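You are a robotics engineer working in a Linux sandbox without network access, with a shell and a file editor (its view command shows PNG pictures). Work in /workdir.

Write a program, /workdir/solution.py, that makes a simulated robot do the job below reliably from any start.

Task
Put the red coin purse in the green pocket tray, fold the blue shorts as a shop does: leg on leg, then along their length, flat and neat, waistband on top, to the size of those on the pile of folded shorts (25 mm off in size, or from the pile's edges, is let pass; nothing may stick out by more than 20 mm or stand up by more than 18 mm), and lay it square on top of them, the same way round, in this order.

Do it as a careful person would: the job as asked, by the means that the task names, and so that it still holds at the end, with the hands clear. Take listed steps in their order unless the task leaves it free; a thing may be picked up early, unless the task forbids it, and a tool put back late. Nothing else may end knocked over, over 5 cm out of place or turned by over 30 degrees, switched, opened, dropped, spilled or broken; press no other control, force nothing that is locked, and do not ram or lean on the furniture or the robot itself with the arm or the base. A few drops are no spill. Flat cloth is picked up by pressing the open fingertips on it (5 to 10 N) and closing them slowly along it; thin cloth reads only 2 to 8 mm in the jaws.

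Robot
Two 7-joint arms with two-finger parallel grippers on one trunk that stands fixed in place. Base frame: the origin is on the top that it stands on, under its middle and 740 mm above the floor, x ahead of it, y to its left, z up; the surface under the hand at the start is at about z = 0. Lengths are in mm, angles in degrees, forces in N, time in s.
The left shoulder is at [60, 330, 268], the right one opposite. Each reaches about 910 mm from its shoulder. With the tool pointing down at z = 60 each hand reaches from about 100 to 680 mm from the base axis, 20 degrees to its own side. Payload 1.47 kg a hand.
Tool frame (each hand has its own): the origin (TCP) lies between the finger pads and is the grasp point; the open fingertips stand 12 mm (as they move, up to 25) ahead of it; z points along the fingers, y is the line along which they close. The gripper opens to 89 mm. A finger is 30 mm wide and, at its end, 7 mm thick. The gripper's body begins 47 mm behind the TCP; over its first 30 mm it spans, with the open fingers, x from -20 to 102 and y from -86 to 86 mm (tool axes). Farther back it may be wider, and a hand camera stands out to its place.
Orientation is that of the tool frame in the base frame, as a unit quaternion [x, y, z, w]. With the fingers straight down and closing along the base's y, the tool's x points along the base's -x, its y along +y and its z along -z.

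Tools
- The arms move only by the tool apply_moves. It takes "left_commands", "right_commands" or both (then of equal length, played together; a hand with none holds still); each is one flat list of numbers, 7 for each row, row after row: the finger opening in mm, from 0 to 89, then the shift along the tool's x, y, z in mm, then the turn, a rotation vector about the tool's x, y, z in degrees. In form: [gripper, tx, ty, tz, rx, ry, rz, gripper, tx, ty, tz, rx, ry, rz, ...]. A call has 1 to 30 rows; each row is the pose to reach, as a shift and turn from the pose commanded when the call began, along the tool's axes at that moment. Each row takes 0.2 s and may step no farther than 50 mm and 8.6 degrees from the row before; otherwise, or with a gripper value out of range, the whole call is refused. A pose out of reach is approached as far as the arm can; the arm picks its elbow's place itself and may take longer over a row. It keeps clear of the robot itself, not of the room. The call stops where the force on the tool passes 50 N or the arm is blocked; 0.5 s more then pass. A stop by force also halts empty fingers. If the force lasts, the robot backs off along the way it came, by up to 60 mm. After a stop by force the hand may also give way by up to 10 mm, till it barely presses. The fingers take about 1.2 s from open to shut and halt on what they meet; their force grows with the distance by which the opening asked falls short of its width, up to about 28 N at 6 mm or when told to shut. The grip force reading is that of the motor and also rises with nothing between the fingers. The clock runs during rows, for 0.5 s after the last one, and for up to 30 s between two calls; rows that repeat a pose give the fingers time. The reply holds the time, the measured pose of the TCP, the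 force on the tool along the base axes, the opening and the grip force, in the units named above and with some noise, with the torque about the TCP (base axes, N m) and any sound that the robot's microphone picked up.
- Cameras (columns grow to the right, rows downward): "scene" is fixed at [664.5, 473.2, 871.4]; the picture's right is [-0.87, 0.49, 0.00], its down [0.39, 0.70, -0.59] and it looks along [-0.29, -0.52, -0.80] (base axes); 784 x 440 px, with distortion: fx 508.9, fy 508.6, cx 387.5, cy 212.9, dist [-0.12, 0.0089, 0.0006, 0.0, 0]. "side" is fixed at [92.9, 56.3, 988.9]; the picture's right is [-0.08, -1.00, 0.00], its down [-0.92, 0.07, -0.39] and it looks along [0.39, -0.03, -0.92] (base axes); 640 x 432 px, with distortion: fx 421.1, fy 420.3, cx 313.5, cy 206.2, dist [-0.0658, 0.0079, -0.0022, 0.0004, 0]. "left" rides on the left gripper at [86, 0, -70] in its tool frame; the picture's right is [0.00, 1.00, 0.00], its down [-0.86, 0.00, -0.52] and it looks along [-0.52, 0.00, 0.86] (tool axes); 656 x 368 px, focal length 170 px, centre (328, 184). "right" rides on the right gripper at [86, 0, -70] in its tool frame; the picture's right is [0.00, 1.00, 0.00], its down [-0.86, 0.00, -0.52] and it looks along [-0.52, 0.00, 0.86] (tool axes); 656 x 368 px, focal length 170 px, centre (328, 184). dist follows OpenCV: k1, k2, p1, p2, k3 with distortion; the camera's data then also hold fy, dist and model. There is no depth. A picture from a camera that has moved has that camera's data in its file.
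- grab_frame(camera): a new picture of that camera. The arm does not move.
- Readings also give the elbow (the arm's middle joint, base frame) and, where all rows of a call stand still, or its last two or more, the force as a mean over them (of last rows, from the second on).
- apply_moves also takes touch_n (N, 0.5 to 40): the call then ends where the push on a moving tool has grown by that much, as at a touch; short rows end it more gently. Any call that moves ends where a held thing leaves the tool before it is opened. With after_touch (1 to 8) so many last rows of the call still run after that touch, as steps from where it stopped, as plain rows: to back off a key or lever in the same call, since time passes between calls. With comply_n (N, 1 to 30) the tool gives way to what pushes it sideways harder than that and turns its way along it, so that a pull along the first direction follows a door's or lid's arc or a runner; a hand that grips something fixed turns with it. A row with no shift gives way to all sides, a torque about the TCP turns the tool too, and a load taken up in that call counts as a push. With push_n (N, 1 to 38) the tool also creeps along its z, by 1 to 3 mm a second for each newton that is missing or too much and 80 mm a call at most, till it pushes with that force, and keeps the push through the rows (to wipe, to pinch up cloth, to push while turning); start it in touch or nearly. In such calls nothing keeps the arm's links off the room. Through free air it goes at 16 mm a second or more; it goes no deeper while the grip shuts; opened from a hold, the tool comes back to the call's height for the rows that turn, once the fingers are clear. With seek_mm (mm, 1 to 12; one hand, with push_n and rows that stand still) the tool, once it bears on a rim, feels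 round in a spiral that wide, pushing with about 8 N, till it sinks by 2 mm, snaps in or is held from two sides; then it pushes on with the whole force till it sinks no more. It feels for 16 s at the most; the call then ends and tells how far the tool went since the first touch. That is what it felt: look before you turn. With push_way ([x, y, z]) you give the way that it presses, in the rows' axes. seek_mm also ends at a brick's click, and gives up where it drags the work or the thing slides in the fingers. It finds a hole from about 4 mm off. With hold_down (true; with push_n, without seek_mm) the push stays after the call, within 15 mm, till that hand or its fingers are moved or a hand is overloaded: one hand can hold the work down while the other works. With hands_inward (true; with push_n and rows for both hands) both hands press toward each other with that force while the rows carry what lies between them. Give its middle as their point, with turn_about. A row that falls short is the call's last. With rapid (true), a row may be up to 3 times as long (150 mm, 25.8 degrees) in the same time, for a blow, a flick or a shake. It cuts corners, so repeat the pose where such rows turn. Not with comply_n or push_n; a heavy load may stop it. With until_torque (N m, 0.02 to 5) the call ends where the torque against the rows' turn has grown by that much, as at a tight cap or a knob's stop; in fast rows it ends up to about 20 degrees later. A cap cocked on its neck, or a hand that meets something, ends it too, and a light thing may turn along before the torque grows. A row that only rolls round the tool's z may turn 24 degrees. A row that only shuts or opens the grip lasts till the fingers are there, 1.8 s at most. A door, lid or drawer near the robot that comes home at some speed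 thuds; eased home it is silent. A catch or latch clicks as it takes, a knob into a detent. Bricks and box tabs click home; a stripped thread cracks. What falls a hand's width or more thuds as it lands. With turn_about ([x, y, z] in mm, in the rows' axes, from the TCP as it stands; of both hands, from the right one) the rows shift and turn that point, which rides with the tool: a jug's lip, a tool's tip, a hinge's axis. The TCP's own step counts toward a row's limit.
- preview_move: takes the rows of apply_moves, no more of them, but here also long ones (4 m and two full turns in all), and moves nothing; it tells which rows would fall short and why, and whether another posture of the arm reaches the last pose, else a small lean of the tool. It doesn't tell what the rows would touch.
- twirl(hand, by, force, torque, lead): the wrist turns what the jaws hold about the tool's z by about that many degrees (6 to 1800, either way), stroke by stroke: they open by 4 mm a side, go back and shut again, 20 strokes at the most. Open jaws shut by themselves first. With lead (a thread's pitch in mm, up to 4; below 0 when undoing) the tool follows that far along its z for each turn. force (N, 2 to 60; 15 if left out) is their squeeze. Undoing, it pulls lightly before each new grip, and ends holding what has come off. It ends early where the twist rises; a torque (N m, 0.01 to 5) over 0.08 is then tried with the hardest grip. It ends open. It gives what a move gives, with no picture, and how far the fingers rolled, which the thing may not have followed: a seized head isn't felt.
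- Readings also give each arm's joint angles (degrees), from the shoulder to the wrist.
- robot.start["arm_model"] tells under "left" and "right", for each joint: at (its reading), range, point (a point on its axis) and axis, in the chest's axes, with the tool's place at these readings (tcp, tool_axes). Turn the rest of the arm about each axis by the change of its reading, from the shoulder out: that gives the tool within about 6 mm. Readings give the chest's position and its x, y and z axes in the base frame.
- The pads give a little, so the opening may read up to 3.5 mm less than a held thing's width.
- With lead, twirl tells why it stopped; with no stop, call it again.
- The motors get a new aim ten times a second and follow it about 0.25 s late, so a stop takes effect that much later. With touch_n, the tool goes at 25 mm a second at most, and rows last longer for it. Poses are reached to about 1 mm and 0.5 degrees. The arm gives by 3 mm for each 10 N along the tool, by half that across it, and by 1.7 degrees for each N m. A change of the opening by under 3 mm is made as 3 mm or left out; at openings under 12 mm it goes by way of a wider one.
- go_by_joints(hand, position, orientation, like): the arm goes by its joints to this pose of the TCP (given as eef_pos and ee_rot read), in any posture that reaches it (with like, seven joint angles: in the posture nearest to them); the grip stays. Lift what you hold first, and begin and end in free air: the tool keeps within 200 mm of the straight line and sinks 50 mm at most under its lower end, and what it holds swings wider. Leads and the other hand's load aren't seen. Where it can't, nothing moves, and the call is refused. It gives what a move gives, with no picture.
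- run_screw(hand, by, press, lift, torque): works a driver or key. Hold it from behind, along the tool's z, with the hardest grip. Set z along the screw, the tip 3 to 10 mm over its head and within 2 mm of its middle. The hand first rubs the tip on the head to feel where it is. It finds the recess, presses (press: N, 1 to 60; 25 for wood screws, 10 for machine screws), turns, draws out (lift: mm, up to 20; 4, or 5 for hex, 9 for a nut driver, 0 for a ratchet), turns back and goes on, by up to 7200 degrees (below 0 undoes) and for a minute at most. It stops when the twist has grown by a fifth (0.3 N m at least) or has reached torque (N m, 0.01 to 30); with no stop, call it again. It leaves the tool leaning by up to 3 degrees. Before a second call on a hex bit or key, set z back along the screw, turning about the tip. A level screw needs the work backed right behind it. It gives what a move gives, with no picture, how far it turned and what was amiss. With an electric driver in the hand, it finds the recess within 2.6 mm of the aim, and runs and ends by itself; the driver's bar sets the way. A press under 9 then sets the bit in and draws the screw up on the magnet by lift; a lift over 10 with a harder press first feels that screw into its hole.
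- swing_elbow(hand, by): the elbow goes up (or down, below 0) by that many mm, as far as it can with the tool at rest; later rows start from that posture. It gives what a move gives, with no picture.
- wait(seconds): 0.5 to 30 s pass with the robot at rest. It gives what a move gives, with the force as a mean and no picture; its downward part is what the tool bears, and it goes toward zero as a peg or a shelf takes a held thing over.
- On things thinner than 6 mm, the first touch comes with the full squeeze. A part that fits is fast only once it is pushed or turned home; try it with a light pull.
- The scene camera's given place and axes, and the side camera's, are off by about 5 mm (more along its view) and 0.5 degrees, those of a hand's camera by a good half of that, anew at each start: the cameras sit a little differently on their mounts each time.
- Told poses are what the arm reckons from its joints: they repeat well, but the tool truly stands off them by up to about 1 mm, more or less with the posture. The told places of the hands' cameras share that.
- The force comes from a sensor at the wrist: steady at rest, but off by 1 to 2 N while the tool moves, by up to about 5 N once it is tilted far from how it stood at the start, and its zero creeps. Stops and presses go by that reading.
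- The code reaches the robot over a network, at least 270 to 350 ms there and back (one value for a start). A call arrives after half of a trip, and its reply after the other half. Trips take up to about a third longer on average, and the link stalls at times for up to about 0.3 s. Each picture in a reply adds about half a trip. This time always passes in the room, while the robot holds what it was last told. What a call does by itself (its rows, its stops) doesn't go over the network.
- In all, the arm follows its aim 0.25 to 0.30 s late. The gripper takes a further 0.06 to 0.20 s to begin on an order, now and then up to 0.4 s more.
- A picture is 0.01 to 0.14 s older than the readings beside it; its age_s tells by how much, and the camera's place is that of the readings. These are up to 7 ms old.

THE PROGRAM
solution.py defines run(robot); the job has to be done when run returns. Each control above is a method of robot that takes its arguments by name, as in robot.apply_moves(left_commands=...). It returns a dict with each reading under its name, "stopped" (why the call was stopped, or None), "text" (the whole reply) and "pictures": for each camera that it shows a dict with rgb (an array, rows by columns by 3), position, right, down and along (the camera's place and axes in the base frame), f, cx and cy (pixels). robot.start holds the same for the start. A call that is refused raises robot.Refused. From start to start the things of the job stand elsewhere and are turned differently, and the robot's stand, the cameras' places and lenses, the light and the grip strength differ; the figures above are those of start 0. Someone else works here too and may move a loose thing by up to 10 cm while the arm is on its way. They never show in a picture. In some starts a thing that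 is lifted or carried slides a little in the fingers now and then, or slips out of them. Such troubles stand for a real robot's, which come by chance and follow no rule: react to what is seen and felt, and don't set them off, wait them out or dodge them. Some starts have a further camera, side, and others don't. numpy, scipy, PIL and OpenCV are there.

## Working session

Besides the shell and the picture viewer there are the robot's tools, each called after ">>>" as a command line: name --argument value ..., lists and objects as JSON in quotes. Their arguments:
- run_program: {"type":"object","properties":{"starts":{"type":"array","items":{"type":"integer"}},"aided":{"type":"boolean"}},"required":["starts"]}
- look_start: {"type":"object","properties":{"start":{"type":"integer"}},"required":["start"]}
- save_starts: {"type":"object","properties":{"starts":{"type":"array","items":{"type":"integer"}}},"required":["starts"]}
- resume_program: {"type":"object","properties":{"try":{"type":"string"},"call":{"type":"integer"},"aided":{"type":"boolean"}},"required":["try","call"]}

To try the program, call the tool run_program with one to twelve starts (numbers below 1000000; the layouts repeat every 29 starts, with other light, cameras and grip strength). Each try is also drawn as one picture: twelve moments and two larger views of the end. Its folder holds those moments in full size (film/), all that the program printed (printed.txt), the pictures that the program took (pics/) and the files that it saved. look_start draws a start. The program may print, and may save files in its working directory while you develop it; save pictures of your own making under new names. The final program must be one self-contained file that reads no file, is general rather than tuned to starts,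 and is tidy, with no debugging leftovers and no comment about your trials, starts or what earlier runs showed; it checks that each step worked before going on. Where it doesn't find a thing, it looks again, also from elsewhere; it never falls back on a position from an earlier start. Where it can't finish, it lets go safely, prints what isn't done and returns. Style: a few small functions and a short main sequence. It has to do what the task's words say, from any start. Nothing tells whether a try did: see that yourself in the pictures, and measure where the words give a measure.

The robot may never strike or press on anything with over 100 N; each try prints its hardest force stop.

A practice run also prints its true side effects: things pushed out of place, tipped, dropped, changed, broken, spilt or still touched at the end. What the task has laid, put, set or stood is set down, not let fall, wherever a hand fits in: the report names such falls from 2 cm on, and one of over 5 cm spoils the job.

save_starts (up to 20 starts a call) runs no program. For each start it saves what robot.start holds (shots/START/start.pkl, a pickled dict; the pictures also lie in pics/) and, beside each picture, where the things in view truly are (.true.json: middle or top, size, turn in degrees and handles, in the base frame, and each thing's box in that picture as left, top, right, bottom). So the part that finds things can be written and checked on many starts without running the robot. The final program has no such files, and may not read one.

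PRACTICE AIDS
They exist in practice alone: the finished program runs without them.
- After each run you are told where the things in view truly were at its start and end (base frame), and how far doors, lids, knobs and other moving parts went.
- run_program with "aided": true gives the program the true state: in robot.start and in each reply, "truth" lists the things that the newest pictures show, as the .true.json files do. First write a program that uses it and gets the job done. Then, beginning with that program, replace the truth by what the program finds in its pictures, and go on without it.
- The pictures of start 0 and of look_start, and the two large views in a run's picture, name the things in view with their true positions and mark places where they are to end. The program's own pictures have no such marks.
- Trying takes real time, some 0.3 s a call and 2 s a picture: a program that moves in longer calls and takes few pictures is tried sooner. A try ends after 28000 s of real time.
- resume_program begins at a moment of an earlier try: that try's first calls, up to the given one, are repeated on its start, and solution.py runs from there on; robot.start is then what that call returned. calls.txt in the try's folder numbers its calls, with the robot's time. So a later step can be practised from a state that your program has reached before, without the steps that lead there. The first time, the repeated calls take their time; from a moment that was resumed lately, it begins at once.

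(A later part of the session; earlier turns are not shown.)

View /workdir/dev/a.png

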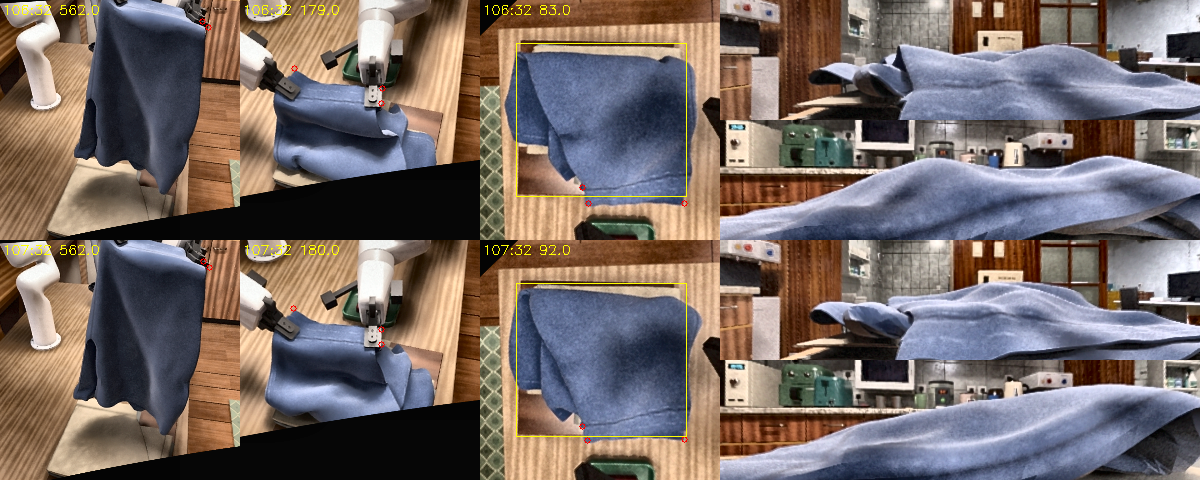

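```bash
cd /workdir/src; ls; wc -l *.py; cat a_base.py b_find.py
```

```text
a_base.py
b_find.py
c_corner.py
d_hang.py
dbg.py
e_band.py
ed.py
f_fold.py
mk
old
v
x1.py
x10.py
x11.py
x12.py
x13.py
x14.py
x2.py
x3.py
x4.py
x5.py
x6.py
x7.py
x8.py
x9.py
xh.py
  347 a_base.py
  152 b_find.py
  103 c_corner.py
   92 d_hang.py
   57 dbg.py
   69 e_band.py
    7 ed.py
   91 f_fold.py
   25 x1.py
    5 x10.py
    7 x11.py
   10 x12.py
   14 x13.py
   14 x14.py
   10 x2.py
   16 x3.py
   22 x4.py
   16 x5.py
   21 x6.py
    2 x7.py
   15 x8.py
   10 x9.py
   44 xh.py
 1149 total
"""Puts the purse in the tray, folds the shorts as a shop does and lays them on the pile.

Lengths are in mm, angles in degrees and places in the base frame.
"""
from collections import namedtuple
from itertools import product

import cv2
import numpy as np
from scipy import ndimage
from scipy.spatial.transform import Rotation

HANDS = ("left", "right")
OTHER = {"left": "right", "right": "left"}
SIDE = {"left": 1, "right": -1}
UP = np.array([0.0, 0.0, 1.0])
OPEN, SHUT = 89, 0
TIP = 24                                  # shut fingertips, ahead of the TCP
CAMERA = np.array([86.0, 0.0, -70.0])     # hand camera in the tool frame
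CAMERA_LEAN = 31                          # angle between its view and the fingers

Pose = namedtuple("Pose", "at rot grip", defaults=(None, None, None))   # None: as before
Blob = namedtuple("Blob", "at size yaw outline whole")                  # yaw of the long side


class Trouble(Exception):
    """A step did not work."""


# ---------------------------------------------------------------- geometry

def vec(*xyz):
    return np.array(xyz, float)


def norm(v):
    return np.linalg.norm(v, axis=-1)


def flat(v):
    return v * [1, 1, 0]


def toward(yaw):
    return vec(np.cos(np.radians(yaw)), np.sin(np.radians(yaw)), 0)


def heading(v):
    return float(np.degrees(np.arctan2(v[1], v[0])))


def wrap(angle, period=360):
    return (angle + period / 2) % period - period / 2


def spin(axis, angle):
    return Rotation.from_rotvec(np.asarray(axis, float) * angle, degrees=True)


def tool(yaw, tilt=0, roll=0):
    """Fingers leaning from straight down toward yaw; unrolled, the camera is ahead of them."""
    return spin(UP, yaw) * spin([0, 1, 0], -tilt) * spin([1, 0, 0], 180) * spin(UP, roll)


# ---------------------------------------------------------------- motion

class Arm:
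    """Kinematics of one arm, for choosing poses and postures that it can reach."""

    def __init__(self, start, hand):
        model = {key: np.array(value) for key, value in start["arm_model"][hand].items()}
        self.zero, self.axes, self.tool_axes = model["at"], model["axis"], model["tool_axes"].T
        self.low, self.high = model["range"].T
        self.points = model["point"] + start["chest position"]
        self.tcp = model["tcp"] + start["chest position"]
        self.shoulder, self.side = self.points[0], SIDE[hand]

    def forward(self, angles):
        rot, shift = np.tile(np.eye(3), (len(angles), 1, 1)), np.zeros((len(angles), 3))
        joints, axes = [], []
        for point, axis, turn in zip(self.points, self.axes, (angles - self.zero).T):
            joints.append(rot @ point + shift)
            axes.append(rot @ axis)
            rot = rot @ Rotation.from_rotvec(np.outer(turn, axis), degrees=True).as_matrix()
            shift = joints[-1] - rot @ point
        return rot @ self.tcp + shift, rot @ self.tool_axes, np.stack(joints, 1), np.stack(axes, 1)

    def solve(self, angles, at, rot):
        """Joint angles near the given ones for each pose, and how badly each one fits."""
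        ease = vec(1, 1, 0.5, 1, 1, 1, 2)
        for _ in range(35):
            tcp, now, joints, axes = self.forward(angles)
            twist = Rotation.from_matrix(rot @ now.transpose(0, 2, 1)).as_rotvec()
            error = np.hstack([(at - tcp) / 300, twist])
            jac = np.dstack([np.cross(axes, tcp[:, None] - joints) / 300, axes]) * ease[:, None]
            pull = np.linalg.solve(jac.transpose(0, 2, 1) @ jac + 3e-3 * np.eye(6), error[..., None])
            step = ease * (jac @ pull)[..., 0]
            step /= np.maximum(1, 2.5 * np.abs(step).max(1, keepdims=True))
            angles = np.clip(angles + np.degrees(step), self.low, self.high)
        return angles, 5000 * np.maximum(norm(error) - 0.005, 0) + self.strain(angles, at, rot, joints)

    def strain(self, angles, at, rot, joints):
        """A cost that grows near joint limits, the table, the arms' feet and the trunk."""
        elbow, wrist = joints[:, 3], joints[:, 5]
        parts = np.stack([elbow, (elbow + wrist) / 2, wrist, joints[:, 6],
                          at + rot @ vec(0, 0, -130), at + rot @ vec(50, 0, -90)], 1)
        cost = 2 * np.maximum(80 - parts[..., 2], 0).max(1)
        for foot, top, room in ((self.shoulder, 280, 150), (self.shoulder * [1, -1, 1], 600, 180),
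                                (vec(0, 0, 0), 1000, 140)):
            gap = np.hypot(norm(flat(parts - foot)), np.maximum(parts[..., 2] - top, 0))
            cost += np.maximum(room - gap, 0).max(1)
        slack = np.minimum(angles - self.low, self.high - angles)
        cost += np.maximum(vec(15, 35, 15, 8, 25, 15, 20) - slack, 0).sum(1)
        cost += np.clip(25 - angles[:, 5], 0, 40)     # a straight or back-bent wrist
        return cost + 0.05 * np.abs(angles[:, 2] + 15 * self.side) + 0.02 * np.abs(angles[:, 4])

    def rate(self, ways):
        """For lists of poses, all equally long: the cost of each and its best first posture."""
        seeds = []
        for way in ways:
            bearing = self.axes[0, 2] * heading(way[0].at - way[0].rot.apply([0, 0, 250]) - self.shoulder)
            seeds += [[bearing - 0.6 * upper, -30, upper, 120, fore, 60, 0]
                      for upper in (-45, 0, 45) for fore in (-90, 0, 90)]
        angles, worst, first = np.array(seeds), 0, None
        for poses in zip(*ways):
            angles, cost = self.solve(angles, np.repeat([p.at for p in poses], 9, 0),
                                      np.repeat([p.rot.as_matrix() for p in poses], 9, 0))
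            worst, first = np.maximum(worst, cost), angles if first is None else first
        best = worst.reshape(-1, 9).argmin(1) + 9 * np.arange(len(ways))
        return worst[best], first[best]


def between(a, b, share):
    turn = Rotation.from_rotvec((a.rot.inv() * b.rot).as_rotvec() * share)
    return Pose(a.at + share * (b.at - a.at), a.rot * turn, a.grip + share * (b.grip - a.grip))


def smoothed(path, rows):
    """The path as a running mean, which keeps hanging cloth from swinging."""
    padded = path[:1] * (rows - 1) + path + path[-1:] * (rows - 1)
    spans = [padded[i:i + rows] for i in range(len(path) + rows - 1)]
    return [Pose(np.mean([p.at for p in span], 0), Rotation.concatenate([p.rot for p in span]).mean(),
                 span[-1].grip) for span in spans]


class Rig:
    """The robot, moved by poses in the base frame."""

    def __init__(self, robot):
        self.robot, self.state = robot, robot.start
        self.arms = {hand: Arm(robot.start, hand) for hand in HANDS}
        self.grips = dict.fromkeys(HANDS, OPEN)

    def pose(self, hand):
        return Pose(vec(*self.state[hand + "_eef_pos"]), Rotation.from_quat(self.state[hand + "_ee_rot"]),
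                    self.grips[hand])

    def fingertips(self, hand):
        return self.pose(hand).at + self.pose(hand).rot.apply(TIP * UP)

    def opening(self, hand):
        return self.state[hand + "_opening"]

    def distance(self, hand, place):
        return norm(flat(place - self.arms[hand].shoulder))

    def bearing(self, hand, place):
        return heading(place - self.arms[hand].shoulder)

    def picture(self, camera):
        picture = self.robot.grab_frame(camera=camera)["pictures"][camera]
        return View(picture, self.opening(camera) if camera in HANDS else None)

    def wait(self, seconds):
        self.state = self.robot.wait(seconds=seconds)

    def raise_elbows(self):
        for hand in HANDS:
            try:
                self.state = self.robot.swing_elbow(hand=hand, by=200)
            except self.robot.Refused:
                continue

    def rows(self, hand, poses):
        here = self.pose(hand)
        rows = [[np.clip(here.grip if p.grip is None else p.grip, SHUT, OPEN), *here.rot.inv().apply(p.at - here.at),
                 *(here.rot.inv() * p.rot).as_rotvec(degrees=True)] for p in poses]
        return {hand + "_commands": np.round(rows, 3).ravel().tolist()}

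    def reaches(self, hand, poses):
        return f"{hand} hand would fall short" not in self.robot.preview_move(**self.rows(hand, poses))["text"]

    def paths(self, stages, step):
        """Rows for each hand, such that the hands reach each stage together."""
        paths = {hand: [self.pose(hand)] for hand in stages[0]}
        for stage in stages:
            legs = [(path, path[-1], Pose(*(old if new is None else new for old, new in zip(path[-1], stage[hand]))))
                    for hand, path in paths.items()]
            rows = 1 + int(max(max(norm(b.at - a.at) / step, np.degrees((a.rot.inv() * b.rot).magnitude()) / 8)
                               for _, a, b in legs))
            for path, a, b in legs:
                path += [between(a, b, (row + 1) / rows) for row in range(rows)]
        return paths

    def move_both(self, stages, step=45, calm=1, **feel):
        """Goes through stages, each with a pose for each hand; tells whether a touch ended the move."""
        paths = {hand: smoothed(path, calm)[1:] for hand, path in self.paths(stages, step).items()}
        while any(paths.values()):
            commands, aims = {}, {}
            for hand, path in paths.items():
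                part, paths[hand] = path[:30], path[30:]
                commands.update(self.rows(hand, part))
                aims[hand], self.grips[hand] = part[-1].at, part[-1].grip
            self.state = self.robot.apply_moves(**commands, **feel)
            stop = self.state["stopped"]
            if stop and "touch_n" in feel and "force" in stop:
                return True
            if stop or ("push_n" not in feel and max(norm(self.pose(h).at - aims[h]) for h in aims) > 20):
                raise Trouble(stop or "a hand could not reach its place")
        return False

    def move(self, hand, *poses, **how):
        return self.move_both([{hand: pose} for pose in poses], **how)

    def travel(self, hand, ways, costs=0, detour=True):
        """Goes by the joints to the start of the easiest of these ways, and returns that way."""
        strain, postures = self.arms[hand].rate(ways)
        for i in [i for i in np.argsort(strain + costs) if strain[i] < 70][:9]:
            first, *rest = ways[i]
            try:
                self.state = self.robot.go_by_joints(hand=hand, position=first.at.tolist(),
                                                     orientation=first.rot.as_quat().tolist(),
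                                                     like=postures[i].tolist())
            except self.robot.Refused:
                continue
            if norm(self.pose(hand).at - first.at) < 10 and (not rest or self.reaches(hand, rest)):
                return ways[i]
        if not detour:
            raise Trouble(f"the {hand} arm found no way")
        self.park(hand)
        return self.travel(hand, ways, costs, False)

    def around(self, hand, bearing, distance, height):
        return flat(self.arms[hand].shoulder) + distance * toward(bearing) + height * UP

    def park(self, hand, yaw=10):
        at = self.around(hand, yaw * SIDE[hand], 330, 430)
        if norm(self.pose(hand).at - at) > 20:
            self.travel(hand, [[Pose(at, tool(yaw * SIDE[hand], tilt))] for tilt in (35, 20)], [0, 20], False)

    def look(self, hand, place, height):
        """A picture from the hand's camera, taken as squarely above the place as it can be."""
        ways, costs, bearing = [], [], self.bearing(hand, place)
        for turn in (0, -45, 45, -90, 90):
            for back in (-80, 0, 80, 180):
                rot = tool(bearing + turn, CAMERA_LEAN - 8 + np.degrees(np.arctan2(back, height)))
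                ways.append([Pose(place - back * toward(bearing + turn) + height * UP - rot.apply(CAMERA), rot)])
                costs.append(abs(turn) / 15 + abs(back) / 8)
        self.travel(hand, ways, costs)
        return self.picture(hand)


# ---------------------------------------------------------------- seeing

class View:
    """A picture with its camera's data. Colours are logarithms of red and blue over green."""

    def __init__(self, picture, opening=None):
        self.rgb, self.at = picture["rgb"], vec(*picture["position"])
        self.axes = np.array([picture[name] for name in ("right", "down", "along")], float)
        self.focal = vec(picture["f"], picture.get("fy", picture["f"]))
        self.centre = vec(picture["cx"], picture["cy"])
        self.bend = (0, 0) if picture.get("dist") is None else picture["dist"][:2]
        red, self.light, blue = cv2.split(np.log(cv2.GaussianBlur(self.rgb.astype(np.float32), (0, 0), 0.8) + 6))
        self.red, self.blue = red - self.light, blue - self.light
        self.sight = np.ones_like(red)
        if opening is not None:
            self.hide_gripper(opening / 2)

    def hide_gripper(self, gap):
        tip, rot = TIP - 11 * (2 * gap / OPEN) ** 2, spin([0, 1, 0], CAMERA_LEAN)
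        finger = [(x, y, z) for x in (-17, 17) for y, z in ((gap - 1, tip), (gap + 9, tip), (gap + 18, -22),
                                                            (gap + 26, -45), (gap - 3, -45))]
        for side in (-1, 1):
            up, right, along = rot.apply(np.multiply(finger, [1, side, 1]) - CAMERA).T
            shadow = self.centre + self.focal * np.column_stack([right, -up]) / along[:, None]
            cv2.fillConvexPoly(self.sight, cv2.convexHull(shadow.astype(np.int32)), 0)
        self.sight[int(0.88 * len(self.sight)):] = 0

    def pixels(self, points):
        seen = (points - self.at) @ self.axes.T
        xy = seen[..., :2] / np.maximum(seen[..., 2:], 1e-3)
        square = np.minimum((xy ** 2).sum(-1, keepdims=True), 1.6)
        return self.centre + self.focal * xy * (1 + square * (self.bend[0] + square * self.bend[1]))

    def sample(self, layer, points, outside=-1):
        where = np.clip(self.pixels(points), -9, 9999).astype(np.float32)
        return cv2.remap(layer, where, None, cv2.INTER_LINEAR, borderValue=outside)

    def match(self, colour):
        """Above zero where the picture shows this colour."""
        if colour == "red":
            return np.minimum(self.red + self.blue - 0.28, self.red - 0.35)
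        if colour == "green":
            return np.minimum(-0.25 - self.red - self.blue, -self.red)
        if colour == "beige":
            return np.minimum(0.13 - np.abs(self.red - self.blue - 0.34), self.light - 4.3)
        return np.minimum(self.blue - 0.06, 0.1 - self.red)

    def like(self, place):
        """Above zero where the picture shows the colour that it has at this place."""
        red, blue = (layer - np.median(self.sample(layer, grid(place, 80, 4))) for layer in (self.red, self.blue))
        return 0.05 - cv2.GaussianBlur(np.hypot(red, 0.7 * blue), (0, 0), 0.8)

    def shows(self, match, points):
        return (self.sample(match, points) > 0) & (self.sample(self.sight, points) > 0.5)

    def covers(self, points, margin=4):
        inner = ndimage.minimum_filter(self.sight, 2 * margin + 1, mode="constant")
        return self.sample(inner, np.reshape(points, (1, -1, 3))).min() > 0.5


def grid(middle, reach, cell, first=(1, 0, 0), second=(0, 1, 0)):
    """Points of a square patch of a plane, rows along the first axis."""
    steps = np.arange(-reach, reach + cell / 2, cell)
    return middle + steps[:, None, None] * vec(*first) + steps[None, :, None] * vec(*second)


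def outlines(mask, points, bridge=3):
    """Outlines of the patches in a mask over a grid, as points in space, largest first."""
    mask = cv2.morphologyEx(mask.astype(np.uint8), cv2.MORPH_CLOSE,
                            cv2.getStructuringElement(cv2.MORPH_ELLIPSE, (bridge, bridge)))
    found = cv2.findContours(mask, cv2.RETR_EXTERNAL, cv2.CHAIN_APPROX_NONE)[0]
    return [points[c[:, 0, 1], c[:, 0, 0]] for c in sorted(found, key=cv2.contourArea, reverse=True) if len(c) > 12]


def blobs(view, match, points):
    """Patches of one colour on a level grid, each with its smallest rectangle."""
    cell, found = norm(points[0, 1] - points[0, 0]), []
    for outline in outlines(view.shows(match, points), points, 2 * int(6 / cell) + 1):
        (x, y), size, yaw = cv2.minAreaRect(outline[:, :2].astype(np.float32))
        if min(size) > 20:
            found.append(Blob(vec(x, y, outline[0, 2]), vec(max(size), min(size)), yaw + 90 * (size[0] < size[1]),
                              outline, view.covers(outline)))
    return found


Thing = namedtuple("Thing", "name colour height least most")   # bounds of length and width
PURSE = Thing("purse", "red", 17, (60, 32), (125, 85))
TRAY = Thing("tray", "green", 19, (110, 80), (200, 160))
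HEAP = Thing("shorts", "blue", 30, (150, 100), (800, 700))
PILE = Thing("pile", "beige", 38, (240, 200), (420, 380))


def sightings(view, thing, match, points):
    return [b for b in blobs(view, match, points) if (b.size > thing.least).all() and (b.size < thing.most).all()]


def locate(views, thing):
    """The rough place on which most views agree, or None."""
    table, best, place = grid(vec(350, 0, thing.height), 900, 4), 0.5, None
    for view in views:
        for blob in sightings(view, thing, view.match(thing.colour), table):
            patch = grid(blob.at, blob.size[1] / 4, 4)
            votes = sum(((v.sample(v.sight, patch) > 0.5) * ((v.sample(v.match(thing.colour), patch) > 0) - 0.3)).mean()
                        for v in views) + 0.2 * blob.whole
            if votes > best and blob.at[0] > -50:
                best, place = votes, blob.at
    return place


def search(rig, thing):
    """Looks over the table from the parked hands, turning them further each time."""
    for yaw in (10, 45, -15):
        for hand in HANDS:
            rig.park(hand, yaw)
        place = locate([rig.picture(camera) for camera in rig.robot.start["pictures"]], thing)
        if place is not None:
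            return place
    raise Trouble(f"the {thing.name} could not be found")


def measure(view, thing, near):
    """The thing as this view shows it near the given place, or None."""
    near = flat(near) + thing.height * UP
    match = view.like(near) if thing is PILE else view.match(thing.colour)
    return min(sightings(view, thing, match, grid(near, 300, 1)), key=lambda blob: norm(blob.at - near), default=None)


def inspect(rig, hand, thing, near, height):
    """Measures the thing from right above it; returns the measure and the view."""
    for _ in range(4):
        view = rig.look(hand, near, height)
        blob = measure(view, thing, near)
        if blob and blob.whole and norm(flat(blob.at - near)) < 0.25 * height:
            return blob, view
        near, height = blob.at if blob else search(rig, thing), height + 30
    raise Trouble(f"the {thing.name} could not be measured")


def edge(points):
    """Middle, direction and waviness of the line through these points."""
    middle = points.mean(0)
    _, spread, axes = np.linalg.svd(points - middle, full_matrices=False)
    return middle, axes[0] * np.sign(axes[0] @ (points[-1] - points[0])), spread[1] / np.sqrt(len(points))


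class Pile:
    """The pile's own frame: from its middle, x points away from the waistband, y to the left and z up from its top."""

    def __init__(self, blob):
        def hollow(yaw):      # the waist is narrower than the legs, which leaves one corner empty
            off = spin(UP, -yaw).apply(blob.outline - blob.at)
            return norm(off - [off[:, 0].min(), off[:, 1].max(), 0]).min()

        self.at, self.yaw = blob.at, max(wrap(blob.yaw + np.arange(0, 360, 90)), key=hollow)
        x, y, _ = self.local(blob.outline).T
        far, right = (x > x.max() - 20) & (np.abs(y) < 100), (y < y.min() + 20) & (np.abs(x) < 110)
        self.yaw += np.degrees(np.polyfit(x[right], y[right], 1)[0] - np.polyfit(y[far], x[far], 1)[0]) / 2
        off = self.local(blob.outline)
        self.at, self.size = self.place(*(off.max(0) + off.min(0)) / 2), np.ptp(off, axis=0)

    def place(self, x, y, z):
        return self.at + spin(UP, self.yaw).apply([x, y, z])

    def local(self, points):
        return spin(UP, -self.yaw).apply(points - self.at)


# ---------------------------------------------------------------- purse

def grip_ways(rig, hand, purse, tray):
    """Ways over purse and tray that close across the purse and lay it along the tray."""
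    ways, costs = [], []
    for yaw, end, lean in product(purse.yaw + vec(0, 180), tray.yaw + np.arange(0, 360, 90), (0, 10, 20, -12)):
        if abs(wrap(end - yaw)) < 100:
            rot = spin(toward(rig.bearing(hand, purse.at) + 90), lean) * tool(yaw)
            ways.append([Pose(flat(at) + height * UP, turned) for at, turned in
                         ((purse.at, rot), (tray.at, spin(UP, end - yaw) * rot)) for height in (130, 26 + abs(lean) / 3)])
            costs.append(abs(wrap(end - yaw)) / 30 + abs(wrap(end - tray.yaw, 180)) / 15 + 2 * abs(lean))
    return ways, costs


def pick_purse(rig, hand, purse, tray):
    """Takes the purse, following it if it has moved; returns the way on to the tray."""
    for _ in range(3):
        way = rig.travel(hand, *grip_ways(rig, hand, purse, tray))
        seen = measure(rig.picture(hand), PURSE, purse.at)
        if seen and seen.whole and norm(seen.at - purse.at) < 28 and abs(wrap(seen.yaw - purse.yaw, 180)) < 12:
            grip_at = way[1].at + 0.8 * (seen.at - purse.at)
            rig.move(hand, Pose(grip_at + 25 * UP, grip=82))
            if not rig.move(hand, Pose(grip_at), step=5, touch_n=6) or rig.pose(hand).at[2] < grip_at[2] + 5:
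                rig.move(hand, Pose(grip=SHUT))
                if 0.7 * purse.size[1] < rig.opening(hand) < 1.2 * purse.size[1]:
                    return way
            rig.move(hand, Pose(grip=OPEN), way[0])
        purse = inspect(rig, hand, PURSE, seen.at if seen else purse.at, 260)[0]
    raise Trouble("the purse could not be taken")


def lies_in(purse, tray):
    off = spin(UP, -tray.yaw).apply(purse.outline - tray.at)
    return (np.abs(off[:, :2]) < tray.size / 2).all()


def stow_purse(rig, purse_at, tray_at):
    """Puts the purse in the tray and looks that it lies there; returns the tray."""
    hand = min(HANDS, key=lambda h: sum(abs(rig.distance(h, at) - 430) ** 3 for at in (purse_at, tray_at)))
    rig.park(OTHER[hand])
    for _ in range(5):
        tray, view = inspect(rig, hand, TRAY, tray_at, 280)
        purse = measure(view, PURSE, tray.at)
        if purse and lies_in(purse, tray):
            return tray
        try:
            purse = inspect(rig, hand, PURSE, purse.at if purse else purse_at, 260)[0]
            way = pick_purse(rig, hand, purse, tray)
            rig.move(hand, way[0], Pose(way[2].at + 50 * UP, way[2].rot), step=35)
            seen = measure(rig.picture(hand), TRAY, tray.at)
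            tray = seen if seen and norm(seen.at - tray.at) > 25 else tray
            rig.move(hand, Pose(flat(tray.at) + 130 * UP), Pose(flat(tray.at) + 50 * UP))
            rig.move(hand, Pose(flat(tray.at) + 20 * UP), step=4, touch_n=3)
            rig.move(hand, Pose(grip=rig.opening(hand) + 16))
        except Trouble as trouble:
            print("Trying the purse again:", trouble)
            set_down(rig, hand)
        rig.move(hand, Pose(flat(rig.pose(hand).at) + 110 * UP), Pose(flat(rig.pose(hand).at) + 170 * UP, grip=OPEN))
        tray_at = tray.at
    raise Trouble("the purse is not in the tray")


def set_down(rig, hand):
    """Lowers what the hand still holds till it touches, and lets go."""
    rig.wait(1)
    if rig.grips[hand] == SHUT and rig.opening(hand) > 1.5:
        rig.move(hand, Pose(flat(rig.pose(hand).at) + 26 * UP), step=5, touch_n=4)
    rig.move(hand, Pose(grip=min(OPEN, rig.opening(hand) + 20)))
```

```bash
cd /workdir/src; cat c_corner.py d_hang.py
```

```text
# ---------------------------------------------------------------- finding the waist

Corner = namedtuple("Corner", "at before after flaw")   # its two edges as unit vectors


def meeting(lines):
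    """The point nearest to lines given as point and direction, and its distance from each."""
    across = [np.eye(3) - np.outer(way, way) / (way @ way) for _, way in lines]
    at = np.linalg.lstsq(sum(across), sum(m @ p for m, (p, _) in zip(across, lines)), rcond=None)[0]
    return at, np.array([norm(m @ (at - p)) for m, (p, _) in zip(across, lines)])


def corners(outline, arm):
    """Corners that jut from an outline; flaw is least for sharp square ones with straight edges."""
    outline = ndimage.gaussian_filter1d(outline, 1.5, axis=0, mode="wrap")
    run = np.cumsum(norm(outline - np.roll(outline, 1, 0)))
    line = np.stack([np.interp(np.arange(run[-1]), run, c, period=run[-1]) for c in outline.T], 1)
    inside = np.cross(line - line[0], np.roll(line, -1, 0) - line[0]).sum(0)
    into, out = line - np.roll(line, arm // 2, 0), np.roll(line, -(arm // 2), 0) - line
    bend = np.degrees(np.arctan2(np.cross(into, out) @ inside / (norm(inside) + 1e-9), (into * out).sum(1)))
    found = []
    for i in np.flatnonzero((bend > 35) & (bend == ndimage.maximum_filter1d(bend, arm, mode="wrap"))):
        a, b = (edge(line[(i + way * np.arange(4, arm)) % len(line)]) for way in (-1, 1))
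        blunt = norm(meeting([a[:2], b[:2]])[0] - line[i])
        angle = np.degrees(np.arccos(np.clip(a[1] @ b[1], -1, 1)))
        found.append(Corner(line[i], a[1], b[1], blunt + 2 * (a[2] + b[2]) + abs(angle - 92) / 8))
    return sorted(found, key=lambda corner: corner.flaw)


def cloth_outline(view, points):
    """The outline of the shorts on a grid, in a list that is empty if they don't show."""
    return outlines(view.shows(view.match("blue"), points), points)[:1]


def lying_corners(view, near):
    return [corner for outline in cloth_outline(view, grid(flat(near) + 10 * UP, 400, 1))
            for corner in corners(outline, 28) if view.covers(corner.at, 7)]


def free_run(view, corner, along, across):
    """How far the edge 'along' of a lying corner runs before other cloth crosses it."""
    beside = corner + np.arange(120)[:, None, None] * along - np.arange(6, 14)[:, None] * across
    return np.append((view.sample(view.match("blue"), beside) > 0).mean(1) > 0.5, True).argmax()


def pinch_pose(place, rot, gap):
    """The pose in which the lowest part of the fingertips meets this place."""
    return Pose(place - rot.apply([-15 * np.clip(5 * rot.apply([1, 0, 0])[2], -1, 1), 0, TIP]), rot, gap)


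def pinch(rig, hand):
    """Presses the open fingertips on the cloth just below them and closes them along it."""
    rig.move(hand, Pose(rig.pose(hand).at - 30 * UP), step=5, touch_n=4)
    rig.move(hand, Pose(), Pose(grip=rig.grips[hand] / 2), Pose(grip=SHUT), push_n=7)


def holds(rig, hand, layers=1):
    return rig.grips[hand] == SHUT and rig.opening(hand) > 1.15 * layers


def stroke_ways(corner, seam, band):
    """Ways on which one fingertip strokes inward over a corner, so that its side seam rolls out to the edge."""
    inward = np.cross(seam, UP) * np.sign(np.cross(seam, UP) @ band)
    ways, costs = [], []
    for turn, tilt in product((0, 22, -22, 40, -40), (44, 30, 15, 0, -15, -28, -42)):
        rot = tool(heading(seam) + turn, tilt, 180 * (tilt < 0))
        finger = rot.apply([0, 0.5, 0]) * np.sign(rot.apply([0, 1, 0]) @ inward)
        ways.append([pinch_pose(flat(corner) + 11 * seam + reach * inward - gap * finger + height * UP, rot, gap)
                     for reach, height, gap in ((20, 110, 16), (-14, 50, 16), (-14, 14, 16), (10, 13, 40), (46, 10, 44))])
        costs.append(abs(turn) / 2 + (44 - tilt) / 3)
    return ways, costs


def pick_corner(rig, hand, corner, seam, band):
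    """Pinches up a waist corner by its side seam, if it still lies there."""
    rig.move(hand, Pose(grip=16))
    above, near, *stroke = rig.travel(hand, *stroke_ways(corner, seam, band))
    rig.move(hand, Pose(grip=80))
    if not any(norm(c.at - corner) < 15 for c in lying_corners(rig.picture(hand), corner)):
        return False
    rig.move(hand, above, Pose(), Pose(), near, Pose())
    rig.move(hand, stroke[0], Pose(), *stroke[1:], step=5)
    pinch(rig, hand)
    rig.move(hand, Pose(stroke[-1].at + 110 * UP), calm=3)
    return holds(rig, hand)


def lift_shorts(rig, heap_at):
    """Takes the shorts from their heap by a waist corner; returns the hand and which way round it holds them."""
    hand = min(HANDS, key=lambda h: rig.distance(h, heap_at) + 100 * SIDE[h])
    rig.park(OTHER[hand])
    for _ in range(3):
        heap, view = inspect(rig, hand, HEAP, heap_at, 380)
        heap_at, rough = heap.at, lying_corners(view, heap.at)[0]
        view = rig.look(hand, rough.at, 270)
        corner = min(lying_corners(view, rough.at), key=lambda c: c.flaw + norm(c.at - rough.at) / 20)
        band, seam = min((corner.before, corner.after), (corner.after, corner.before),
                         key=lambda edges: free_run(view, corner.at, *edges))
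        if norm(corner.at - rough.at) < 25 and pick_corner(rig, hand, corner.at, seam, band):
            return hand, np.sign(rig.pose(hand).rot.apply([1, 0, 0]) @ seam)
    raise Trouble("no corner of the shorts could be taken")


# ---------------------------------------------------------------- hanging cloth

WAIST = 374                # from fingertips at one end of the waistband to its other end
DROP = 360                 # how far down that end hangs


def hang_pose(hand, sense, turn=0):
    """Holds the shorts up in front, turned so far from where the waistband juts toward the other arm."""
    side = SIDE[hand]
    yaw = np.clip(turn / 2, -38, 38)
    return Pose(vec(480, 85 * side, 725), tool(yaw - 28 * side, 55, yaw - turn - 90 * side * sense))


def hang(rig, hand, sense):
    """Lifts the shorts clear of the table, then turns them and brings them to the front."""
    here, side = rig.pose(hand), SIDE[hand]
    bearing, distance = rig.bearing(hand, here.at), max(330, rig.distance(hand, here.at))
    roll = np.clip(wrap(bearing - heading(here.rot.apply([0, 1, 0])) - 90), -150, 150)
    rig.move(hand, Pose(rig.around(hand, bearing, min(distance, 560), 450)), calm=4)
    tops = [[Pose(rig.around(hand, bearing, min(distance, 460) + out, height), tool(bearing, 55, roll))]
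            for out, height in ((0, 725), (-30, 700), (20, 660), (-30, 600))]
    top = rig.travel(hand, tops, [0, 5, 10, 15], False)[0].at
    steps = np.linspace([*top[:2], 725, bearing, roll], [*hang_pose(hand, sense).at, -28 * side, -90 * side * sense], 6)
    rig.move(hand, *[Pose(step[:3], tool(step[3], 55, step[4])) for step in steps], calm=16)


def band_evidence(view, top, tips):
    """For each place, how well the line from the top down to it follows the waistband's light edges."""
    def along(layer, points, blur):
        return cv2.GaussianBlur(np.mean([view.sample(layer, p, 0) for p in points], 0), (0, 0), blur)

    blue = cv2.GaussianBlur(view.match("blue"), (0, 0), 1.2) > 0
    ridge = view.light - np.maximum(np.roll(view.light, 3, 1), np.roll(view.light, -3, 1))
    ridge, air = np.clip(ridge - 0.05, 0, 0.25) * blue * view.sight, ~blue * view.sight * (view.light > 3.4)
    line = np.linspace(top + 0.72 * (tips - top), top + 0.97 * (tips - top), 12)
    beyond = [top + 1.05 * (tips - top), line[-3] + 22 * flat(tips - top) / (norm(flat(tips - top))[..., None] + 1)]
    return np.sqrt(0.002 + along(ridge, line, 4)) - 0.15 * along(air, line, 2) + 0.04 * along(air, beyond, 3)


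def side_view(hand, place, aside):
    """A pose from which the hand's camera sees the place at this angle off straight ahead."""
    rot = tool(-SIDE[hand] * (20 + 0.6 * aside), 88)
    return Pose(place - 275 * toward(-SIDE[hand] * aside) + 100 * UP - rot.apply(CAMERA), rot, OPEN)


def find_tip(rig, hand):
    """The likeliest place of the hanging waistband's free end, seen from several sides, and its evidence."""
    top, asides, evidence = rig.fingertips(OTHER[hand]), range(138, 60, -18), 0
    off = grid(vec(0, 0, 0), 150, 2)
    tips = top + off - np.sqrt(WAIST ** 2 - norm(off) ** 2)[..., None] * UP
    for aside in asides if -SIDE[hand] * heading(top - rig.pose(hand).at) > 100 else reversed(asides):
        rig.move(hand, side_view(hand, top - DROP * UP, aside))
        evidence += band_evidence(rig.picture(hand), top, tips) / len(asides)
    facing = np.degrees(np.arctan2(SIDE[hand] * off[..., 1], -off[..., 0]))
    evidence *= (np.abs(norm(off) - 98) < 48) & (np.abs(facing - 73) < 53)
    return tips.reshape(-1, 3)[evidence.argmax()], evidence.max()


def present_tip(rig, hand, sense, turn):
    """Turns the hanging shorts till this hand can meet the waistband's free end head on."""
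    holder, side = OTHER[hand], SIDE[hand]
    for trial, guess in enumerate((55, 110, -50, 0, 55, 20, 0)):
        rig.wait(5)
        tip, evidence = find_tip(rig, hand)
        yaw = heading(rig.fingertips(holder) - tip)
        log("EST",turn,yaw,float(evidence*1000),spin(UP,-yaw).apply(cloth()[2]-tip))
        if evidence > 0.135 - 0.008 * trial:
            if 35 < -side * yaw < 88 + 12 * trial:
                return tip, yaw, turn
            guess = turn + 1.3 * wrap(-65 * side - yaw)
        goal = side * sense * np.clip(side * sense * guess, -62, 235)
        rig.move(holder, *[hang_pose(holder, sense, t) for t in np.linspace(turn, goal, 4)], calm=16)
        turn = goal
    raise Trouble("the waistband's free end was not seen")


def take_free_corner(rig, hand, sense):
    """Takes the other end of the waistband of the shorts that hang by one corner, and no other cloth with it."""
    turn = 0
    for depth in (6, -4, 12):
        tip, yaw, turn = present_tip(rig, hand, sense, turn)
        before = Pose(tip - 80 * toward(yaw) + 16 * UP, tool(yaw, 65), 76)
        rig.move(hand, Pose(tip - 140 * toward((yaw + heading(tip - rig.pose(hand).at)) / 2)), before)
        rig.move(hand, Pose(before.at + (80 + depth) * toward(yaw)), step=30)
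        rig.move(hand, Pose(grip=SHUT)); pic(rig,'shut',hand); rel(rig,'GRIP',hand,2)
        if holds(rig, hand) and rig.opening(hand) < 5.5:
            return
        rig.move(hand, Pose(grip=76))
        rig.move(hand, before)
    raise Trouble("the second corner of the waistband could not be taken")
```

```bash
cd /workdir/src; cat e_band.py f_fold.py; cat x5.py mk v ed.py
```

```text
# ---------------------------------------------------------------- leg on leg

SPOT = vec(238, 4, 0)      # bare table between the arms
INSET = 40                 # from the waistband's edge to the right hand's pinch
SPAN = 168                 # along the waistband, from its middle to a hand at its end


def lay_band(rig, yaw, rolls):
    """Lays the shorts down, hems first, so that the stretched waistband comes to lie on the free spot."""
    def spread(ahead, height, lean, half=SPAN):
        return {hand: Pose(SPOT + spin(UP, yaw).apply([ahead, half * side, height]),
                           tool(yaw + (lean - 110) * side, lean, rolls[hand])) for hand, side in SIDE.items()}

    rig.move_both([spread(240, 580, 45, 155), spread(310, 540, 50, 160)], step=35, calm=6); pic(rig,'spread','scene')
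    rig.move_both([spread(250, 330, 30), spread(40, 60, 0), spread(0, 34, 0)], step=30, calm=3)
    rig.move_both([dict.fromkeys(HANDS, Pose(grip=40)), spread(3, 40, 0, 186), spread(8, 130, 0, 186)])


def band_middle(view, yaw):
    """Where the centre seam meets the edge of the lying waistband, and the heading of the legs."""
    for outline in cloth_outline(view, grid(SPOT + 6 * UP, 330, 1)):
        off = spin(UP, -yaw).apply(outline - SPOT)
        near = outline[(off[:, 0] < 60) & (np.abs(off[:, 1]) < 100)]
        if len(near) > 150:
            middle, along, _ = edge(near)
            along *= np.sign(along[1])
            inward = np.cross(along, UP)
            rim = outline[(outline - middle) @ inward < 40]
            middle = flat(rim[np.abs(rim @ along - ((rim @ along).max() + (rim @ along).min()) / 2).argmin()])
            light = view.sample(view.light, grid(middle + 85 * inward + 8 * UP, 35, 1, inward, along))[10:60]
            groove = np.clip(np.minimum(light[:, :-10], light[:, 10:]) - light[:, 5:-5], 0, 0.12)
            seam = ndimage.gaussian_filter1d(groove.mean(0), 3)
            log('SEAM',float(seam.max()*100),seam.argmax()-30,np.ptp(rim @ along))
            if np.ptp(rim @ along) > 2 * SPAN:
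                return middle + (seam.argmax() - 30) * along, heading(inward)
    raise Trouble("the waistband does not lie straight")


def take_middle(rig, yaw):
    """Pinches the middle of the lying waistband, which folds leg on leg when it is lifted."""
    rig.move_both([{"right": Pose(SPOT + vec(-10, 25, 180), tool(yaw - 5, 8), 60),
                    "left": Pose(vec(400, 250, 260), tool(-40, 30), OPEN)}])
    middle, yaw = band_middle(rig.picture("right"), yaw)
    log('BAND',middle,yaw,spin(UP,-yaw).apply(cloth()[2:]-middle))
    pose = pinch_pose(middle + INSET * toward(yaw) + 14 * UP, tool(yaw + 3.3), 86)
    rig.move("right", pose._replace(at=pose.at + 40 * UP), pose)
    pinch(rig, "right")
    if not holds(rig, "right", 3):
        raise Trouble("the middle of the waistband could not be taken")
    return yaw


def join_ends(rig, yaw):
    """Lifts the waistband by its middle and runs the left hand down both its halves to their ends."""
    def fork(ahead, below, aside=0, grip=None):
        return Pose(top + spin(UP, yaw).apply([ahead, aside, -below]), tool(yaw, 76), grip)

    start = flat(rig.pose("right").at)
    top = start + 275 * toward(yaw) + 330 * UP
    rig.move("right", Pose(start + 40 * toward(yaw) + 150 * UP), Pose(top, tool(yaw)), calm=4)
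    rig.travel("left", [[fork(-40, below, aside), fork(-140, 120), fork(-32, 170)]
                        for below, aside in ((60, 230), (20, 260))])
    rig.move("left", fork(-140, 110, 100), fork(-140, 120)); pic(rig,'tent','left'); log('TENT',spin(UP,-yaw).apply(cloth()[2:]-top),rig.opening('right'))
    rig.move("left", fork(-39, 120), fork(-39, 120, grip=18), Pose())
    rig.move("left", fork(-42, SPAN - 4), Pose(grip=SHUT), step=10)
    if not (holds(rig, "left", 3) and holds(rig, "right", 3)):
        raise Trouble("the ends of the waistband could not be joined")


# ---------------------------------------------------------------- onto the pile

SPARE = 70                 # how much of the hands' reach the stiffness of the cloth makes up for
HOLD = 150                 # between the hands, along the folded waistband


def hold_band(rig, middle, end, pitch, lean=62):
    """Both hands with the folded waistband between two places, its legs pitched ahead from straight down."""
    yaw = heading(end - middle) - 90
    frame = spin(UP, yaw) * spin([1, 0, 0], np.degrees(np.arcsin((end - middle)[2] / norm(end - middle))))
    splay = np.clip(rig.bearing("left", end) + 12 - yaw, 5, 45)     # keeps the left wrist from locking straight
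    left = frame * spin([0, 1, 0], -pitch) * tool(90, splay, 180)
    right = frame * tool(80, lean, 180 - min(90, pitch * 72 / lean))
    return {"right": Pose(middle + right.apply([INSET, 0, 0]), right), "left": Pose(end + left.apply([0, 0, 12]), left)}


def upright(pile, bend, skew, pitch, lift=0):
    """The waistband when the legs lie in place up to a line across the pile and the rest hangs above that line."""
    hinge, arc = vec(bend, 0, 0), np.radians(pitch)
    curve = vec(42 * np.sin(arc) + 25 * (1 - np.cos(arc)), 0, 42 * (1 - np.cos(arc)) + 25 * (arc - np.sin(arc)))
    unfolded = vec(1.5 * pile.size[0] + 42, 15 - pile.size[1] / 2, 0) + [[0, 0, 0], [0, HOLD, 0]]
    return *(spin(toward(90 - skew), -90).apply(unfolded - hinge) + hinge - curve + lift * UP), pitch


def fold_stages(pile, hand, lack):
    """Poses that lay the legs away from the robot and bring the waistband back, for a hand that lacks some reach."""
    def level(x, z, *angles):
        return vec(x, 15 - pile.size[1] / 2, z), vec(x + 2, 15 + HOLD - pile.size[1] / 2, z), *angles

    far, short, stages = pile.size[0] / 2, vec(max(lack - SPARE, 0), 0, 0), []
    lays = [upright(pile, *how) for how in ((far - 200, 15, 105, 55), (far - 200, 15, 105), (35, 13, 97), (far - 5, 0, 90))]
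    for middle, end, *angles in lays + [level(15, 175, 80), level(-30, 135, 74), level(-70, 95, 66, 52),
                                        level(4 - far, 46, 52, 42), level(2 - far, 34, 52, 42)]:
        tight, free = (end, middle) if hand == "left" else (middle, end)
        tight[0] = min(tight[0], far - 82 - min(lack, SPARE))
        free[0] = min(free[0], tight[0] + 50)
        centre, half = (middle + end) / 2 - short, (end - middle) / norm(end - middle) * HOLD / 2
        stages.append((pile.place(*centre - half), pile.place(*centre + half), *angles))
    return stages


def draw_out(rig, hand):
    """Opens the fingers a little and swings them out from under the cloth."""
    here = rig.pose(hand)
    yaw = heading(here.rot.apply(UP))
    rig.move(hand, *[Pose(here.at - out * toward(yaw) + up * UP, spin(toward(yaw + 90), out / 3) * here.rot, 22)
                     for out, up in ((0, 0), (0, 0), (60, 4), (65, 100))], step=25)


def release(rig, pile, short):
    """Lets go with the right hand, which then pins the cloth so that the left one does not drag it."""
    draw_out(rig, "right"); pic(rig,'st','scene'); result(rig,pile,'ST')
    rot = rig.pose("right").rot
    rig.move("right", *[pinch_pose(pile.place(-45 - short, -15, z), rot, 14) for z in (100, 45)])
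    rig.move("right", Pose(rig.pose("right").at - 45 * UP), step=5, touch_n=4); pic(rig,'st','scene'); result(rig,pile,'ST')
    draw_out(rig, "left"); pic(rig,'st','scene'); result(rig,pile,'ST')
    rig.move_both([{hand: Pose(rig.pose(hand).at + 110 * UP - 40 * flat(rig.pose(hand).rot.apply(UP)))
                    for hand in HANDS}, dict.fromkeys(HANDS, Pose(grip=OPEN))])


def lift_band(rig):
    """Lifts the shorts clear of the table and rocks them, which lets the side seams fall in together."""
    for height, droop, pitch in ((500, 50, 60), (605, 35, 60), (605, 15, 105), (605, 35, 60), (605, 15, 105)):
        middle = vec(450, -40, height)
        end = middle + spin(toward(-10), -droop).apply(HOLD * toward(80))
        rig.move_both([hold_band(rig, middle, end, pitch)] * 2, calm=3)


def plan_fold(rig, pile):
    """The stages of the fold as far out as both arms reach, and by how much it then falls short of the pile."""
    hand, lacks = max(HANDS, key=lambda h: rig.distance(h, pile.at)), np.arange(0, 350, 10)
    turns = [[hold_band(rig, *fold_stages(pile, hand, lack - 10)[3])[hand]] for lack in lacks]
    lack = lacks[(rig.arms[hand].rate(turns)[0] < 70).argmax()]
    return [hold_band(rig, *stage) for stage in fold_stages(pile, hand, lack)], max(lack - SPARE, 0)


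def lay_on_pile(rig, pile):
    """Folds the shorts along their length as it lays them down."""
    pic(rig,'zip','left'); p=rig.pose('left'); log('WTOOL',rig.robot.n,p.rot.inv().apply(cloth()[2:]-p.at),rig.opening('left'))
    stages, short = plan_fold(rig, pile)
    lift_band(rig)
    rig.move_both(stages[:1], calm=8)
    rig.raise_elbows()
    rig.wait(2); pic(rig,'r0','right'); pic(rig,'hang','scene'); result(rig,pile,'HANG')
    rig.move_both(stages[1:4], step=25, calm=3)
    rig.raise_elbows(); pic(rig,'turn','scene'); result(rig,pile,'TURN'); pic(rig,'r3','right')
    rig.move_both(stages[4:5], step=25); pic(rig,'r4','right')
    rig.move_both(stages[5:], step=25)
    release(rig, pile, short); log('N',rig.robot.n,short)


def run(robot):
    rig=Rig(robot)
    views=[View(p,rig.opening(n) if n in HANDS else None) for n,p in robot.start['pictures'].items()]
    at={t:locate(views,t) for t in (PURSE,TRAY,HEAP,PILE)}
    at={t:search(rig,t) if p is None else p for t,p in at.items()}
    tray=stow_purse(rig,at[PURSE],at[TRAY])
    h=min(HANDS,key=lambda h:rig.distance(h,at[PILE])); rig.park(OTHER[h])
    pile=Pile(inspect(rig,h,PILE,at[PILE],380)[0])
    h,sense=lift_shorts(rig,at[HEAP]); o=OTHER[h]; log('PICK',h,sense)
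    rig.travel(o,[[side_view(o,hang_pose(h,1).at-DROP*UP,a) for a in(102,120)]])
    hang(rig,h,sense)
    take_free_corner(rig,o,sense)
    yaw=np.clip(heading(tray.at),-18,0)
    lay_band(rig,yaw,{o:0,h:90+90*sense})
    join_ends(rig,take_middle(rig,yaw))
    lay_on_pile(rig,pile); finish(rig,pile)
#!/bin/bash
# mk [experiment] : builds solution.py with the development logger
cd /workdir/src; cat [a-h]_*.py xh.py $1 dbg.py > ../solution.py; python3 -m py_compile ../solution.py && rm -rf ../__pycache__ ../dev/a.png
#!/bin/bash
# v 'A,B=1,2' experiment.py
cd /workdir/src; (echo "$1"; cat $2) > /tmp/xv.py; ./mk /tmp/xv.py
def sub(f,a,b):
    p='/workdir/src/'+f; s=open(p).read(); assert s.count(a)==1,(f,s.count(a),a); open(p,'w').write(s.replace(a,b))
def put(f,name,text):
    """replace the top-level def/class of that name"""
    import re
    p='/workdir/src/'+f; s=open(p).read(); m=re.search(r'^(def|class) '+name+r'\b.*?(?=^\S|\Z)',s,re.S|re.M); assert m,name
    open(p,'w').write(s[:m.start()]+(text.strip('\n')+'\n\n\n' if text else '')+s[m.end():])
```

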